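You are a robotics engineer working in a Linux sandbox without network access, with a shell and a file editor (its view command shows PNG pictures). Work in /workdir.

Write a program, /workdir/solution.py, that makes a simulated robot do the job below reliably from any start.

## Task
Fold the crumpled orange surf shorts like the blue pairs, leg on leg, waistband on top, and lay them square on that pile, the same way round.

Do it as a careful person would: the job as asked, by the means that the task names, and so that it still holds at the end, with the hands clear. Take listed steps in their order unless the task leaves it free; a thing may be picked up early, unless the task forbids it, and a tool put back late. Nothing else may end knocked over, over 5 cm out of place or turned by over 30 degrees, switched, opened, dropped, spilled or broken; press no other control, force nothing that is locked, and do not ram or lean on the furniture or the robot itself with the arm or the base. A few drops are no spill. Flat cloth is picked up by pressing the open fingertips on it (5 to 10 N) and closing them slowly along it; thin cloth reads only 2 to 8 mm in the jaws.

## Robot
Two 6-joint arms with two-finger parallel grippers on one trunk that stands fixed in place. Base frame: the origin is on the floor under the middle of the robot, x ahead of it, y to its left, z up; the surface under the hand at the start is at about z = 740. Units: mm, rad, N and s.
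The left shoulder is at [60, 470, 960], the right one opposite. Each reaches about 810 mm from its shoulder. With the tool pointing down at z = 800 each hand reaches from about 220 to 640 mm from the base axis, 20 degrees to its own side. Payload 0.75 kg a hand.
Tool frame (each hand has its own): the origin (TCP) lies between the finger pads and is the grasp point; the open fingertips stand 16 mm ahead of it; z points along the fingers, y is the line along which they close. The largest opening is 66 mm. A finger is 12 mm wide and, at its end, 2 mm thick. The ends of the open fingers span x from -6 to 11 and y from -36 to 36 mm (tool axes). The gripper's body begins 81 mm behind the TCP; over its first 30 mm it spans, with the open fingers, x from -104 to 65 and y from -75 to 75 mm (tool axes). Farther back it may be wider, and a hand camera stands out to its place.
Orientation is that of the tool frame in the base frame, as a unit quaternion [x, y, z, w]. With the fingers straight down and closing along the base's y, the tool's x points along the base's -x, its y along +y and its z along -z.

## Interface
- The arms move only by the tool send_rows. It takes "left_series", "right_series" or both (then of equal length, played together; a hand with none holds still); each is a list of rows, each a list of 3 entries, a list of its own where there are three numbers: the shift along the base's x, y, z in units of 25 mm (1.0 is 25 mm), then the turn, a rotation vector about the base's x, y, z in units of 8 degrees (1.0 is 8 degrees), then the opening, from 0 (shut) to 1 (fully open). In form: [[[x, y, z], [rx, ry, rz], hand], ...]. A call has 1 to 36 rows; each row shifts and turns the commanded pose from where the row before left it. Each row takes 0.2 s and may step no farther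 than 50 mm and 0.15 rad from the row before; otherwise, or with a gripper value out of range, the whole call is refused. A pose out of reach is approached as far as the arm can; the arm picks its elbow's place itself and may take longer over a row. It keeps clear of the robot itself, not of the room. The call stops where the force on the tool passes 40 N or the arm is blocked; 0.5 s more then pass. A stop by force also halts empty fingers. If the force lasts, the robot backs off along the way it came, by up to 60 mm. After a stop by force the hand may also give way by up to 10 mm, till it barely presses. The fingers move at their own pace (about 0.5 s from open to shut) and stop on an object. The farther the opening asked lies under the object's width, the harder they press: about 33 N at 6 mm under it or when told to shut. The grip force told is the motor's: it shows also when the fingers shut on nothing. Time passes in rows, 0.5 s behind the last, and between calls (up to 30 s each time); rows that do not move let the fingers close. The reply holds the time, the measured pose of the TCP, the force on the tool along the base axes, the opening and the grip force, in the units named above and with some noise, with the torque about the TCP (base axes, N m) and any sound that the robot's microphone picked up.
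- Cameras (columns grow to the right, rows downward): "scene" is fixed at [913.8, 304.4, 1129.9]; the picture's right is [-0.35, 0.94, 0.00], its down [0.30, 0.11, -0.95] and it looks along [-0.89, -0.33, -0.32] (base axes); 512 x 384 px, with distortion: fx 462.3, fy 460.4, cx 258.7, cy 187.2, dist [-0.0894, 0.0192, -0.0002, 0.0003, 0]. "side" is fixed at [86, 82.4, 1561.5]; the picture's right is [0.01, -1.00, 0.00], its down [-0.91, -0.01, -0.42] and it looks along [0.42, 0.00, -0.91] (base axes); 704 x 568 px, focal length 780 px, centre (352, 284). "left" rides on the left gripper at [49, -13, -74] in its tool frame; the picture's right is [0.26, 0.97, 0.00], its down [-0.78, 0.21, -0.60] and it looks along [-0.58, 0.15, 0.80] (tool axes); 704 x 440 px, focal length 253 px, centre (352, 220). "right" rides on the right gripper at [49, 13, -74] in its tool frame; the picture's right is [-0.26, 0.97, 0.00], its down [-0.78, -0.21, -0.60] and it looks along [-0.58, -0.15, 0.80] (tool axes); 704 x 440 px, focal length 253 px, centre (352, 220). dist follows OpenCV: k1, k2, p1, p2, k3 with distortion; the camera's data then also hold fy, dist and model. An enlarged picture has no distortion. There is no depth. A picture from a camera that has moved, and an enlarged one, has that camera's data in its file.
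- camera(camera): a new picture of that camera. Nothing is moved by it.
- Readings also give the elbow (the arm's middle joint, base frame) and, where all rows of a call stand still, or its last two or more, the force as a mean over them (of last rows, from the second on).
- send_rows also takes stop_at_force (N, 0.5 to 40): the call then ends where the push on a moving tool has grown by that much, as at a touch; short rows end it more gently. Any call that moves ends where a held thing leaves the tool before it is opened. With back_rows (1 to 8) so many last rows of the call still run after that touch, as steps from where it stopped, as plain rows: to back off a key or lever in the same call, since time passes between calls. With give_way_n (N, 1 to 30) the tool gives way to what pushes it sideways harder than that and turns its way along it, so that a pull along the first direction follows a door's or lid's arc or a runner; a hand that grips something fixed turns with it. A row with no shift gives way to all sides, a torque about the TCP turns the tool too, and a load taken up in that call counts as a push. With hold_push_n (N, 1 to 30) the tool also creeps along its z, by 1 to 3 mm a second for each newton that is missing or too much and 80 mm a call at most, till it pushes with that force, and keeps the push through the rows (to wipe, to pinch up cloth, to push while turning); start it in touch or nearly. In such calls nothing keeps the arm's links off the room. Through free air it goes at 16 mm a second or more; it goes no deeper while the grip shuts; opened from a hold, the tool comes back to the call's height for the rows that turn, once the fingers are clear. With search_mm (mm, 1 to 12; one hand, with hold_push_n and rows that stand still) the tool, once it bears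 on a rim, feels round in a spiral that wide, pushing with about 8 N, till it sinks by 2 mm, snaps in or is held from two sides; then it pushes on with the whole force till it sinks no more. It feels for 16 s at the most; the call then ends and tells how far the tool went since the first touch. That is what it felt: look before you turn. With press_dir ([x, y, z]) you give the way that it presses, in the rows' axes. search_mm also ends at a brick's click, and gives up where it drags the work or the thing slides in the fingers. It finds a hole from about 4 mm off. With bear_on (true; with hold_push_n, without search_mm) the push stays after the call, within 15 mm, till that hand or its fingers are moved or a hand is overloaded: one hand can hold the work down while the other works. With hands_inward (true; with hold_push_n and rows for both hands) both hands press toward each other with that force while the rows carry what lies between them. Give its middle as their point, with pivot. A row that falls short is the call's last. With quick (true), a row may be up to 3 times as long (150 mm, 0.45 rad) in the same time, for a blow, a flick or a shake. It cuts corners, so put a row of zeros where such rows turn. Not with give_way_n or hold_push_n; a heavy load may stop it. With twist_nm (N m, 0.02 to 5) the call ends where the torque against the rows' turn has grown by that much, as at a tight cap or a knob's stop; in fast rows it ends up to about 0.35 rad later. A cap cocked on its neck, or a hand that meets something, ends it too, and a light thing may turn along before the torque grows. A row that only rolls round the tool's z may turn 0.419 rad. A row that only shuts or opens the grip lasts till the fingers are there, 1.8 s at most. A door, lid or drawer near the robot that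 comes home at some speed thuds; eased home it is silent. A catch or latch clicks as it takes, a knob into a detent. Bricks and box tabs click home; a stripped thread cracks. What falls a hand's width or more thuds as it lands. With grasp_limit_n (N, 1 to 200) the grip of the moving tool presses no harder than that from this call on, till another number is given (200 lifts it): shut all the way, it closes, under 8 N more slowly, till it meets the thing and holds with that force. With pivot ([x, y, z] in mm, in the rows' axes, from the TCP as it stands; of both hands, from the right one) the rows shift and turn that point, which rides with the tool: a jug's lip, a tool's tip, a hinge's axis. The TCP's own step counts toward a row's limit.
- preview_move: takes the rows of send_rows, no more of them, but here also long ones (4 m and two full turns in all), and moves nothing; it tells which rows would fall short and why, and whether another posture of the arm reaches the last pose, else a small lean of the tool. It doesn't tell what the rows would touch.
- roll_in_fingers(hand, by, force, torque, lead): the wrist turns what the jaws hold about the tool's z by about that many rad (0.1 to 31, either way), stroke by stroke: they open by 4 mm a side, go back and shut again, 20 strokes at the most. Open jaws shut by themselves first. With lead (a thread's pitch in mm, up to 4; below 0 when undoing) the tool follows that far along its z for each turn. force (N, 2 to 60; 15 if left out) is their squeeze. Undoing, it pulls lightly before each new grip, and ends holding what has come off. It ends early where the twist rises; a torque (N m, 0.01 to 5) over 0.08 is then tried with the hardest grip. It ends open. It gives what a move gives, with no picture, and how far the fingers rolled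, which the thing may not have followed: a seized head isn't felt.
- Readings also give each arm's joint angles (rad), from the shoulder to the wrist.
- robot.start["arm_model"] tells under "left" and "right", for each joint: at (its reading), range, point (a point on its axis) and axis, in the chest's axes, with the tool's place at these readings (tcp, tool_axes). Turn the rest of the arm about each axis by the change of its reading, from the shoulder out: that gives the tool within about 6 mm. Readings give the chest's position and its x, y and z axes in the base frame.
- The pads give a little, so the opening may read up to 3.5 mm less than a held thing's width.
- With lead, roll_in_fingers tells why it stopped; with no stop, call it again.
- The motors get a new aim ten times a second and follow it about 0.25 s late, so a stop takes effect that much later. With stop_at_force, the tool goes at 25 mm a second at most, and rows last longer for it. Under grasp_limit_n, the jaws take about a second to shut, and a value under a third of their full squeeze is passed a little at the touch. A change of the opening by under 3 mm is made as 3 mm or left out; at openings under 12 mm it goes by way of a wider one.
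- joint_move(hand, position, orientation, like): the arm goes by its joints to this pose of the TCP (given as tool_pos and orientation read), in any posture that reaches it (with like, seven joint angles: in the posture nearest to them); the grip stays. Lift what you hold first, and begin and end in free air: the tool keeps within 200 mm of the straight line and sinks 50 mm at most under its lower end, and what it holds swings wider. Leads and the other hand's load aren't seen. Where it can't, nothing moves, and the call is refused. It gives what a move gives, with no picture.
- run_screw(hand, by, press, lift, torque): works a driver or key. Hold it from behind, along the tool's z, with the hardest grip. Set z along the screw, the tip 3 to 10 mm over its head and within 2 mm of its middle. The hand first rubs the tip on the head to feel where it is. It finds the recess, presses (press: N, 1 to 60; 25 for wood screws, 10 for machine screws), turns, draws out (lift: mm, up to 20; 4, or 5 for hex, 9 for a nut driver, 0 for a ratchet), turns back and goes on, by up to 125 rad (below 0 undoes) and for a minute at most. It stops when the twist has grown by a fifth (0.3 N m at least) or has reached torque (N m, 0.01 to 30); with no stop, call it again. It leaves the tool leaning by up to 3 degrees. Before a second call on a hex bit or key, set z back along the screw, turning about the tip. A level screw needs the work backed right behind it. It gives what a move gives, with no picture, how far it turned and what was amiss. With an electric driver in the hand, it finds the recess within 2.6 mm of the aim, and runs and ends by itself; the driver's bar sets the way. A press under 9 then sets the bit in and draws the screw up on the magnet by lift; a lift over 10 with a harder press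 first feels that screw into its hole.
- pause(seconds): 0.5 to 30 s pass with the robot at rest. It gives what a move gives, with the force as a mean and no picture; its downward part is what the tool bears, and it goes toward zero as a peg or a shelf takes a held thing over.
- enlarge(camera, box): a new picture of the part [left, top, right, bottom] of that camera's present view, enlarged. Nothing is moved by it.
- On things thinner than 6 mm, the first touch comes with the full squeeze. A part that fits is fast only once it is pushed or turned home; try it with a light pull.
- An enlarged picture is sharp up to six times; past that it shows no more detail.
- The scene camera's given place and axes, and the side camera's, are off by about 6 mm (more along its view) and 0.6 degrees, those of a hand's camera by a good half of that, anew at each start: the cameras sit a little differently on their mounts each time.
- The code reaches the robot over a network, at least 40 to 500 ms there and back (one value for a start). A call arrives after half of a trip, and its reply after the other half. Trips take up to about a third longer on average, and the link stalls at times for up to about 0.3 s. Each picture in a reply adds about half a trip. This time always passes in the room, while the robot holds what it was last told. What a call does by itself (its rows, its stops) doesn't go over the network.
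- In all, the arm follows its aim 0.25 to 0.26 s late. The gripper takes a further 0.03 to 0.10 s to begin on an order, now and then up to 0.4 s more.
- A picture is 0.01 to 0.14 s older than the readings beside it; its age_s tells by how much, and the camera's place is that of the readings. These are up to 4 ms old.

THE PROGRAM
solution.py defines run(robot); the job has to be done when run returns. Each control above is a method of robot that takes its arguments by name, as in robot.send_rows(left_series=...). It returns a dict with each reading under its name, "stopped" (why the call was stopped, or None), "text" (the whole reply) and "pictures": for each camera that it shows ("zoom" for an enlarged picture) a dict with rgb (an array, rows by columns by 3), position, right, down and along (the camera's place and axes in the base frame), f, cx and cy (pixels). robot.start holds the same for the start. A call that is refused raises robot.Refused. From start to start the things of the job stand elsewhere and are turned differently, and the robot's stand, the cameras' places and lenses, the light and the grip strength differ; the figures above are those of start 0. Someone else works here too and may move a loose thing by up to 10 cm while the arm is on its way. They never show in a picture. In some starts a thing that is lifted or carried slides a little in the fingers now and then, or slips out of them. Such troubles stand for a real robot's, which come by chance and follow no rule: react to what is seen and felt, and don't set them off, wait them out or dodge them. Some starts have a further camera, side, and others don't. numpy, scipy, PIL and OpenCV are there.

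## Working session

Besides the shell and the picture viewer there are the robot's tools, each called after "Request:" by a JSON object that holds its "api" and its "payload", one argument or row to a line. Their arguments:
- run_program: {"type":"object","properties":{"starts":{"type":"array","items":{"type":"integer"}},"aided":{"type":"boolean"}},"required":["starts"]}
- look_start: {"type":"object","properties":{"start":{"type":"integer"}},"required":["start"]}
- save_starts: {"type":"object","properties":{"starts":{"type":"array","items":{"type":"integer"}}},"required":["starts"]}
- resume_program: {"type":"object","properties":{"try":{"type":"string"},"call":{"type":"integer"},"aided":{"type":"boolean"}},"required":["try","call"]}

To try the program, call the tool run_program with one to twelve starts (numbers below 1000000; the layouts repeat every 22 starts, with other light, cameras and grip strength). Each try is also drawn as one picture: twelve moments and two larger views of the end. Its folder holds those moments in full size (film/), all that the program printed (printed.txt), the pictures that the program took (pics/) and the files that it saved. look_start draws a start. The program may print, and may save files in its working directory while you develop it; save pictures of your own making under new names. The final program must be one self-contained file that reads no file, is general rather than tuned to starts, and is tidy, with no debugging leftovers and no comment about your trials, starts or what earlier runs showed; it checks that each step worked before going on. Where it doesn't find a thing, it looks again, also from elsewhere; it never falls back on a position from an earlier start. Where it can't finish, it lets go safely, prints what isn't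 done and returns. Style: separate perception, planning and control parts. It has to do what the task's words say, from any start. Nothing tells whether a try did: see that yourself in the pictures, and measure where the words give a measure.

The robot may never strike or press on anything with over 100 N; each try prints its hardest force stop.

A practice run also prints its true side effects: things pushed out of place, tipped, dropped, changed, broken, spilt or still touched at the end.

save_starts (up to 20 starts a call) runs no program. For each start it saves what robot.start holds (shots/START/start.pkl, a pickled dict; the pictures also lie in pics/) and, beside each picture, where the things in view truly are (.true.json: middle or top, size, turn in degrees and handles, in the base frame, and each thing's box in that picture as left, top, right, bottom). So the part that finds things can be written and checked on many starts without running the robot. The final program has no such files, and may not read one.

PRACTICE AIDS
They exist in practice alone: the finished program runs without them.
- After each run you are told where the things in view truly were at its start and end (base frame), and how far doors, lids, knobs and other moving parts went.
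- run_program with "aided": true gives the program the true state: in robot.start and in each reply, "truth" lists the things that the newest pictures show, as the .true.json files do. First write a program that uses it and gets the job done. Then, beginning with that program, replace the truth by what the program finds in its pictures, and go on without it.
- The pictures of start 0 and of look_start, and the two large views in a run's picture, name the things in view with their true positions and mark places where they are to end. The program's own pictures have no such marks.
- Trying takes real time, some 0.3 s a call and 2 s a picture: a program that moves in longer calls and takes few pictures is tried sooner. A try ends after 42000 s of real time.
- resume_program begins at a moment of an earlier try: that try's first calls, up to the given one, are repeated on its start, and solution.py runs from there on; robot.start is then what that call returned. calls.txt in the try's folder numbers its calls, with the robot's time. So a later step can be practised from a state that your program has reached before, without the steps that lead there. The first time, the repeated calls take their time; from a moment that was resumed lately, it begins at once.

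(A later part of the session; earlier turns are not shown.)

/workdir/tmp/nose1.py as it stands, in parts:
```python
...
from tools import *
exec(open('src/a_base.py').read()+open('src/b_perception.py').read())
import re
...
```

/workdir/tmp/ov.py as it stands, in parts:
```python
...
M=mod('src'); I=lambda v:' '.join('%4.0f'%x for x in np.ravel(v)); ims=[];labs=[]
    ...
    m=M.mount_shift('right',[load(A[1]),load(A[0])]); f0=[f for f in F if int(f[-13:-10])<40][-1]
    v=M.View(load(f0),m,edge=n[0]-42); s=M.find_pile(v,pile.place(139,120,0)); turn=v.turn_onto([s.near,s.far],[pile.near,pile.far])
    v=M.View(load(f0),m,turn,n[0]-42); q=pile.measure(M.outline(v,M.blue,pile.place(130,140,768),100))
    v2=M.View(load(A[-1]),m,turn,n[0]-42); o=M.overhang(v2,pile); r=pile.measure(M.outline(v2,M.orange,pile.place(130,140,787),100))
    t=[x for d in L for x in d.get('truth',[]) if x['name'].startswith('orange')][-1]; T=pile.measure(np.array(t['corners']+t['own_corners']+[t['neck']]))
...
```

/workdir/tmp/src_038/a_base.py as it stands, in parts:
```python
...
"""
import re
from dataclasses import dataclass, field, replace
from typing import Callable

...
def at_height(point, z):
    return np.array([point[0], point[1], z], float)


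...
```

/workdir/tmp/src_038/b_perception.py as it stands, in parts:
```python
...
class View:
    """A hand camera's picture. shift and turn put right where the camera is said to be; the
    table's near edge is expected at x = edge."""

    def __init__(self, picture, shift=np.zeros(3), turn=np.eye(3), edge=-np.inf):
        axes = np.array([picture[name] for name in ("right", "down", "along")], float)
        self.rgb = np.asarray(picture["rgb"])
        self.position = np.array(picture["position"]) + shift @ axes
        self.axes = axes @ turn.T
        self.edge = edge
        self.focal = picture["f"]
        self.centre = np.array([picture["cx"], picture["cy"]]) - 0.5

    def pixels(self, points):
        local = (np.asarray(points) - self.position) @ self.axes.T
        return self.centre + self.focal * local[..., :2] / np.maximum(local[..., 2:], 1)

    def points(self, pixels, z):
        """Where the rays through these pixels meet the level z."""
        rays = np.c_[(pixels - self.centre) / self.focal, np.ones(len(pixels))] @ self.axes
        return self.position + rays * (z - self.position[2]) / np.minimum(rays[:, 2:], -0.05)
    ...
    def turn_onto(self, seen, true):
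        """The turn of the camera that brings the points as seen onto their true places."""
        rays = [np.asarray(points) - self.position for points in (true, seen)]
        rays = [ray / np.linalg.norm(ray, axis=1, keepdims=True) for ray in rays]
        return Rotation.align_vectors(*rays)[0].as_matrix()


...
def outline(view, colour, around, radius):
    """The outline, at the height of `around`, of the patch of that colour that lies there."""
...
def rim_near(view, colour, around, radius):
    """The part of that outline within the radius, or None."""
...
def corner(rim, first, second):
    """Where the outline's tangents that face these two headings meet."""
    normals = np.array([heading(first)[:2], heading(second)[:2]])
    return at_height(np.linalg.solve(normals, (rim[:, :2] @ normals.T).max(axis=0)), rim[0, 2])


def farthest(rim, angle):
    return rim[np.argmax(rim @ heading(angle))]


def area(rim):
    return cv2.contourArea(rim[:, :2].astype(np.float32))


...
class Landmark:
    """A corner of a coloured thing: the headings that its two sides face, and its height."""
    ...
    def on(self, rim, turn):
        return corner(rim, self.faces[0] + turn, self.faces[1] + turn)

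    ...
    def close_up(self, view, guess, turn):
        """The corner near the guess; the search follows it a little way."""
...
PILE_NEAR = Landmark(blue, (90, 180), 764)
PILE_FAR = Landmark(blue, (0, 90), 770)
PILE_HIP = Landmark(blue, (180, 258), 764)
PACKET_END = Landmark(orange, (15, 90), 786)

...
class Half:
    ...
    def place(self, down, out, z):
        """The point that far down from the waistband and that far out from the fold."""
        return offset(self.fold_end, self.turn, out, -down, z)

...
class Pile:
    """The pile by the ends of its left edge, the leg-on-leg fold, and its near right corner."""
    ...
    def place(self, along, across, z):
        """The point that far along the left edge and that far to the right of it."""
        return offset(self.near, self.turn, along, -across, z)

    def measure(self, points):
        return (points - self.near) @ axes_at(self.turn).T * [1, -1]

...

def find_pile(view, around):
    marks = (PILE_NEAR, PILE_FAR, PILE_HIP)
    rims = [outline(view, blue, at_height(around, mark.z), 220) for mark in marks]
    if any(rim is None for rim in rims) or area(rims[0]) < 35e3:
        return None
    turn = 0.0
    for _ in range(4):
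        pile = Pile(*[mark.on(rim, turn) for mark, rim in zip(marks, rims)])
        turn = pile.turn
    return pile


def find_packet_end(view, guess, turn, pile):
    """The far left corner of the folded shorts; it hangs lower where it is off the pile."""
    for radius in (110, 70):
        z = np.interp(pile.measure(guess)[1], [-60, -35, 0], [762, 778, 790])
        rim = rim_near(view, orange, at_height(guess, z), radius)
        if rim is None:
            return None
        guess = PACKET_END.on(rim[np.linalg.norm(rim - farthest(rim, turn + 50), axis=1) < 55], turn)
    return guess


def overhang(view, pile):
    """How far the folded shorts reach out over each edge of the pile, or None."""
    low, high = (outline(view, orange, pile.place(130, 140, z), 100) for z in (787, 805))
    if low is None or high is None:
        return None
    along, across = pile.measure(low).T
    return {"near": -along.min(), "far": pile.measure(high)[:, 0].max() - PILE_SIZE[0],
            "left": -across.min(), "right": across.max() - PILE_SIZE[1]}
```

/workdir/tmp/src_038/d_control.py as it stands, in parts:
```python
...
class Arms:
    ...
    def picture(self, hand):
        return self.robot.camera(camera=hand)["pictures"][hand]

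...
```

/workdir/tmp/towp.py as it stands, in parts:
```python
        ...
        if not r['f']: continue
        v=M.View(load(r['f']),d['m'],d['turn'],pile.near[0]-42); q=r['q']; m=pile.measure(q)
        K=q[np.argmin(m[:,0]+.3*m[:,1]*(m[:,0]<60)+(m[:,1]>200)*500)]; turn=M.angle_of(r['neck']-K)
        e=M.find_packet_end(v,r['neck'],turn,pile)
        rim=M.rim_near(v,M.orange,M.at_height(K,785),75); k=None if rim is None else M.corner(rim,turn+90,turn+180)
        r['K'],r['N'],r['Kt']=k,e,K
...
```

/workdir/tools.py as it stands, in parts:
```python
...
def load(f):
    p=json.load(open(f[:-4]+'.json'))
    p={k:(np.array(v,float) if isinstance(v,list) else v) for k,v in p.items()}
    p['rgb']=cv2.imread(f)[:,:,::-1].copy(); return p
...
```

View /workdir/tmp/a1.png

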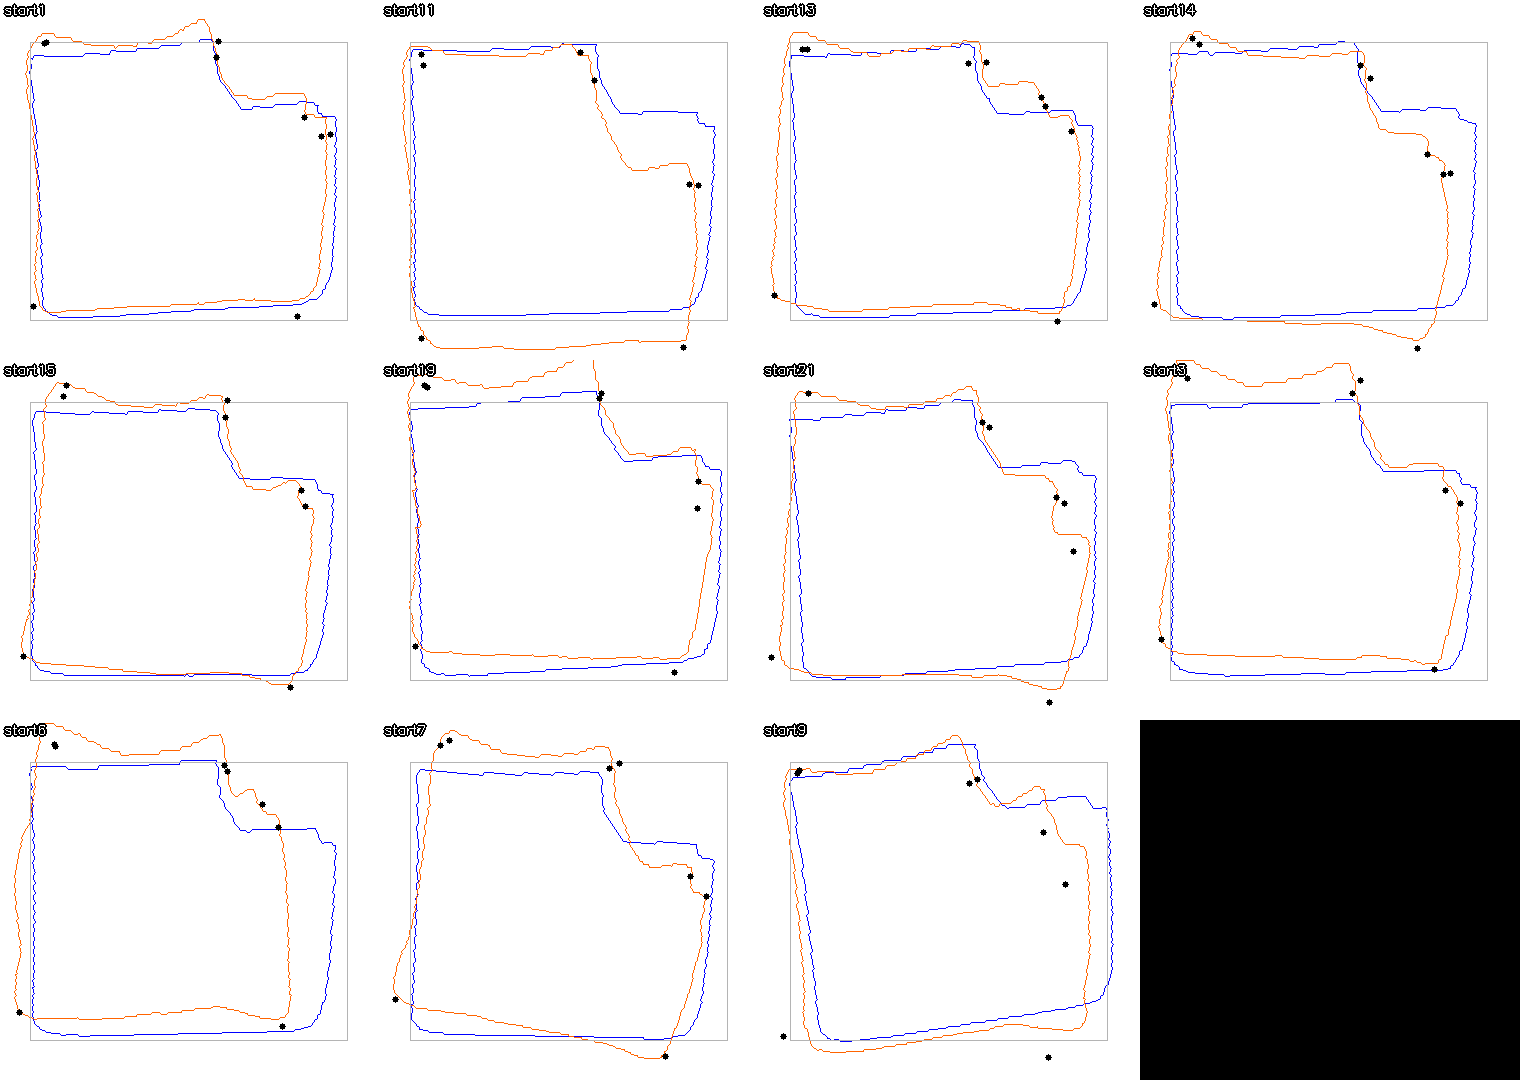

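```bash
cd /workdir && python - <<'E'
import re
p='src/b_perception.py'; s=open(p).read()
a=s.index('def find_pile(view'); b=s.index('def overhang(')
s=s[:a]+'''def find_pile(view, around):
    """Roughly; it is taken to lie square with the table."""
    marks = (PILE_NEAR, PILE_FAR, PILE_HIP)
    rims = [outline(view, blue, at_height(around, mark.z), 220) for mark in marks]
    if any(rim is None for rim in rims) or area(rims[0]) < 35e3:
        return None
    return Pile(*[mark.on(rim, 0) for mark, rim in zip(marks, rims)])


def camera_turn(view, pile):
    """How the camera is truly turned, told by the ends of the pile's left edge; or None."""
    guess, turn = find_pile(view, pile.place(139, 120, 0)), np.eye(3)
    if guess is None:
        return None
    for _ in range(3):
        turned = view.turned(turn)
        seen = [PILE_NEAR.close_up(turned, guess.near, pile.turn),
                PILE_FAR.close_up(turned, guess.far, pile.turn)]
        if any(point is None for point in seen):
            return None
        guess, turn = pile, turned.turn_onto(seen, [pile.near, pile.far]) @ turn
    return turn


def packet_corner(view, mark, guess, turn, pile):
    """A left corner of the folded shorts; it hangs lower where it is off the pile."""
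    for radius in (100, 70):
        z = np.interp(pile.measure(guess)[1], [-60, -35, 0], [mark.z - 26, mark.z - 10, mark.z])
        rim = rim_near(view, orange, at_height(guess, z), radius)
        if rim is None:
            return None
        tip = farthest(rim, turn + np.mean(mark.faces))
        guess = mark.on(rim[np.linalg.norm(rim - tip, axis=1) < 55], turn)
    return guess


'''+s[b:]
s=s.replace('''PACKET_END = Landmark(orange, (15, 90), 786)''','''PACKET_NEAR = Landmark(orange, (90, 180), 786)
PACKET_FAR = Landmark(orange, (15, 90), 788)''')
s=s.replace('''    """A hand camera's picture. shift and turn put right where the camera is said to be; the
    table's near edge is expected at x = edge."""

    def __init__(self, picture, shift=np.zeros(3), turn=np.eye(3), edge=-np.inf):
        axes = np.array([picture[name] for name in ("right", "down", "along")], float)
        self.rgb = np.asarray(picture["rgb"])
        self.position = np.array(picture["position"]) + shift @ axes
        self.axes = axes @ turn.T
        self.edge = edge
        self.focal = picture["f"]
        self.centre = np.array([picture["cx"], picture["cy"]]) - 0.5
''','''    """A hand camera's picture. shift puts right where the camera is said to be; the table's
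    near edge is expected at x = edge."""

    def __init__(self, picture, shift, edge):
        self.rgb = np.asarray(picture["rgb"])
        self.axes = np.array([picture[name] for name in ("right", "down", "along")], float)
        self.position = np.array(picture["position"]) + shift @ self.axes
        self.edge = edge
        self.focal = picture["f"]
        self.centre = np.array([picture["cx"], picture["cy"]]) - 0.5

    def turned(self, turn):
        view = copy(self)
        view.axes = self.axes @ turn.T
        return view
''')
open(p,'w').write(s)
p='src/a_base.py'; s=open(p).read(); s=s.replace('import re\n','import re\nfrom copy import copy\n'); open(p,'w').write(s)
p='tmp/ov.py'; s=open(p).read()
s=s.replace("s=M.find_pile(v,pile.place(139,120,0)); turn=v.turn_onto([s.near,s.far],[pile.near,pile.far])","turn=M.camera_turn(v,pile)").replace("M.View(load(f0),m,turn,n[0]-42)","v.turned(turn)").replace("M.View(load(A[-1]),m,turn,n[0]-42)","M.View(load(A[-1]),m,n[0]-42).turned(turn)")
open(p,'w').write(s)
p='tmp/towd.py'; s=open(p).read()
s=s.replace("s=M.find_pile(v,pile.place(139,120,0)); turn=v.turn_onto([s.near,s.far],[pile.near,pile.far])","turn=M.camera_turn(v,pile)"); open(p,'w').write(s)
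p='tmp/towp.py'; s=open(p).read()
s=s.replace("M.View(load(r['f']),d['m'],d['turn'],pile.near[0]-42)","M.View(load(r['f']),d['m'],pile.near[0]-42).turned(d['turn'])").replace("e=M.find_packet_end(v,r['neck'],turn,pile)","e=M.packet_corner(v,M.PACKET_FAR,r['neck']+[15,15,0],turn,pile)").replace("rim=M.rim_near(v,M.orange,M.at_height(K,785),75); k=None if rim is None else M.corner(rim,turn+90,turn+180)","k=M.packet_corner(v,M.PACKET_NEAR,K+[15,-15,0],turn,pile)"); open(p,'w').write(s)
E
grep -n "PACKET_END" src/*.py; sed -i 's/PACKET_END/PACKET_FAR/' src/c_planning.py
python tmp/ov.py 'runs/038_start*'; python tmp/towd.py 'runs/038_start*' 'runs/037_start*' > tmp/towd.txt; python tmp/towp.py > tmp/towp.txt; awk '/^runs/{if(l)print r,f,"\n              ",l; r=$0; f=""; next} {if(!f)f=$0; l=$0} END{print r,f,"\n              ",l}' tmp/towp.txt
```

```text
src/c_planning.py:343:        return offset(self.grip, self.turn, END_ALONG, self.width, PACKET_END.z)
038_start1   blue    4  274   -1  303 dpos    1    3   -3 | over   -9   -1    5  -23 true   -3    0   -3  -17
038_start11  blue    4  274   -1  304 dpos   -1   -2    2 | over   30  -20    8  -31 true   27  -10  -12  -29
038_start13  blue    5  276   -1  303 dpos    5    2   -3 | over   -5   -2   23  -27 true    2   -7   16  -36
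038_start14  blue    3  277   -1  305 dpos    1    3    2 | over   23   -1   18  -42 true   29    3   16  -36
038_start15  blue    5  275   -1  303 dpos   -2   -1    2 | over    1    3    9  -34 true    8   16    7  -42
038_start19  blue    3  278   -1  306 dpos   -1   -9  -31 | over  -11   19    7  -18 true   -7   17   -6  -28
038_start21  blue    5  276   -1  303 dpos    6    4    3 | over   18    2   21  -23 true   23    8   19  -34
038_start3   blue    3  280   -1  307 dpos   -3   -1   -2 | over  -15   21   11  -27 true  -10   23    8  -27
038_start6   blue    3  277   -1  306 dpos    1    2    3 | over  -19   20   17  -57 true  -13   17   10  -65
038_start7   blue    5  274   -1  301 dpos    4    6    5 | over   13   16   18  -24 true   17   21   14  -20
038_start9   blue    2  277   -1  306 dpos   -1   -2    6 | over   16   -9   12  -32 true   18   -8    7  -41
runs/037_start1   g  191  224 K   31   84 N  222 -105 | err K   -6   -9 N  -10  -22 | turn  42  45 len 269 grip   26  211 
                 g   30  208 K    5   -1 N  296    5 | err K   -6  -12 N    9  -15 | turn  -2  -1 len 291 grip   32  209
runs/037_start15   g  183  231 K   38   81 N  219 -102 | err K   -7    3 N  -13  -18 | turn  41  45 len 257 grip   12  209 
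                 g    4  207 K    9   -3 N  291   17 | err K   -3    0 N    8   -9 | turn  -6  -4 len 283 grip   17  209
runs/037_start19   g  211  224 K   33  104 N  208 -104 | err K  -23   -2 N   -9   -0 | turn  50  50 len 272 grip   21  213 
                 g   14  206 K   -9    9 N  286    0 | err K  -21   -1 N    9  -10 | turn   0   2 len 295 grip   23  197
runs/037_start4   g  191  221 K   27   72 N  238  -90 | err K    0  -14 N  -10  -18 | turn  37  38 len 266 grip   43  218 
                 g   38  203 K   15   -3 N  310   21 | err K    2  -12 N   16  -14 | turn  -5  -5 len 296 grip   41  203
runs/037_start7   g  171  239 K   31   75 N  234  -94 | err K   -6    2 N  -13   -8 | turn  38  40 len 264 grip   11  215 
                 g  -12  219 K   -2    2 N  290    9 | err K   -1    2 N   14  -16 | turn  -5  -1 len 292 grip    8  218
runs/037_start9   g  192  233 K   23   74 N  216  -96 | err K  -19    0 N   -9  -14 | turn  38  41 len 257 grip   34  230 
                 g   27  222 K   -2    5 N  276    0 | err K  -17    4 N   10   -9 | turn  -2   1 len 278 grip   35  216
runs/038_start1   g  184  233 K   27   64 N  224  -92 | err K   -3   -9 N   -9  -21 | turn  36  38 len 251 grip   29  229 
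                 g   30  220 K   10   -3 N  278    2 | err K   -5   -6 N    0  -14 | turn  -3  -1 len 268 grip   31  222
runs/038_start11   g  201  217 K   28   91 N  207 -119 | err K   -9   -3 N   -0  -16 | turn  47  50 len 276 grip   26  212 
                 g   14  220 K  -31    8 N  280   -2 | err K   -9   -5 N   24  -16 | turn   0   2 len 311 grip   45  212
runs/038_start13   g  185  237 K   45   69 N  252  -71 | err K   -7    6 N   -0   -9 | turn  31  34 len 250 grip   35  217 
                 g   34  213 K   27  -12 N  293   10 | err K    3    0 N   20  -11 | turn  -7  -5 len 267 grip   34  222
runs/038_start14   g  191  230 K   48   68 N  251  -82 | err K   -6   -2 N   -7  -16 | turn  34  37 len 252 grip   29  214 
                 g   34  209 K   13  -16 N  292   19 | err K   -2   -6 N   15  -12 | turn  -8  -7 len 281 grip   53  219
runs/038_start15   g  181  232 K   35   68 N  240  -85 | err K   -3    5 N   -5  -18 | turn  32  37 len 256 grip   39  216 
                 g   29  216 K   25   -7 N  295   19 | err K   -0    0 N    9  -16 | turn  -9  -6 len 271 grip   40  219
runs/038_start19   g  212  213 K   45   68 N  216 -116 | err K   -7   -2 N  -10  -13 | turn  45  47 len 251 grip   16  221 
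                 g   38  209 K   26    5 N  299    5 | err K   -7   -3 N    6  -11 | turn  -1   0 len 273 grip   16  203
runs/038_start21   g  175  240 K   54   46 N  274  -68 | err K   -7    4 N  -17   -9 | turn  24  28 len 247 grip   30  226 
                 g   26  222 K   23  -18 N  291   16 | err K   -0   -1 N    4   -3 | turn  -8  -7 len 270 grip   35  238
runs/038_start3   g  227  206 K   48   70 N  219 -133 | err K  -13    2 N   -5  -18 | turn  46  50 len 265 grip   28  222 
                 g   41  207 K   27   -7 N  321    8 | err K  -13    3 N   18  -11 | turn  -6  -3 len 294 grip   35  212
runs/038_start6   g  223  193 K   33   53 N  225 -121 | err K   -4  -14 N   -5  -14 | turn  42  42 len 259 grip   48  231 
                 g   47  191 K   31  -20 N  317   23 | err K    1  -10 N   23   -6 | turn  -8  -8 len 290 grip   44  207
runs/038_start7   g  181  232 K   45   69 N  251  -79 | err K   -5    4 N   -6  -13 | turn  32  36 len 254 grip   30  211 
                 g   26  207 K   41  -15 N  305   28 | err K   -1   -0 N    3  -12 | turn -12  -9 len 267 grip   30  220
runs/038_start9   g  211  202 K   41   71 N  204 -119 | err K   -5   -3 N  -14  -18 | turn  46  49 len 250 grip   25  213 
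                 g   11  190 K   -1   -8 N  275   -2 | err K   -4   -0 N    8  -10 | turn  -3  -1 len 276 grip   23  198
```

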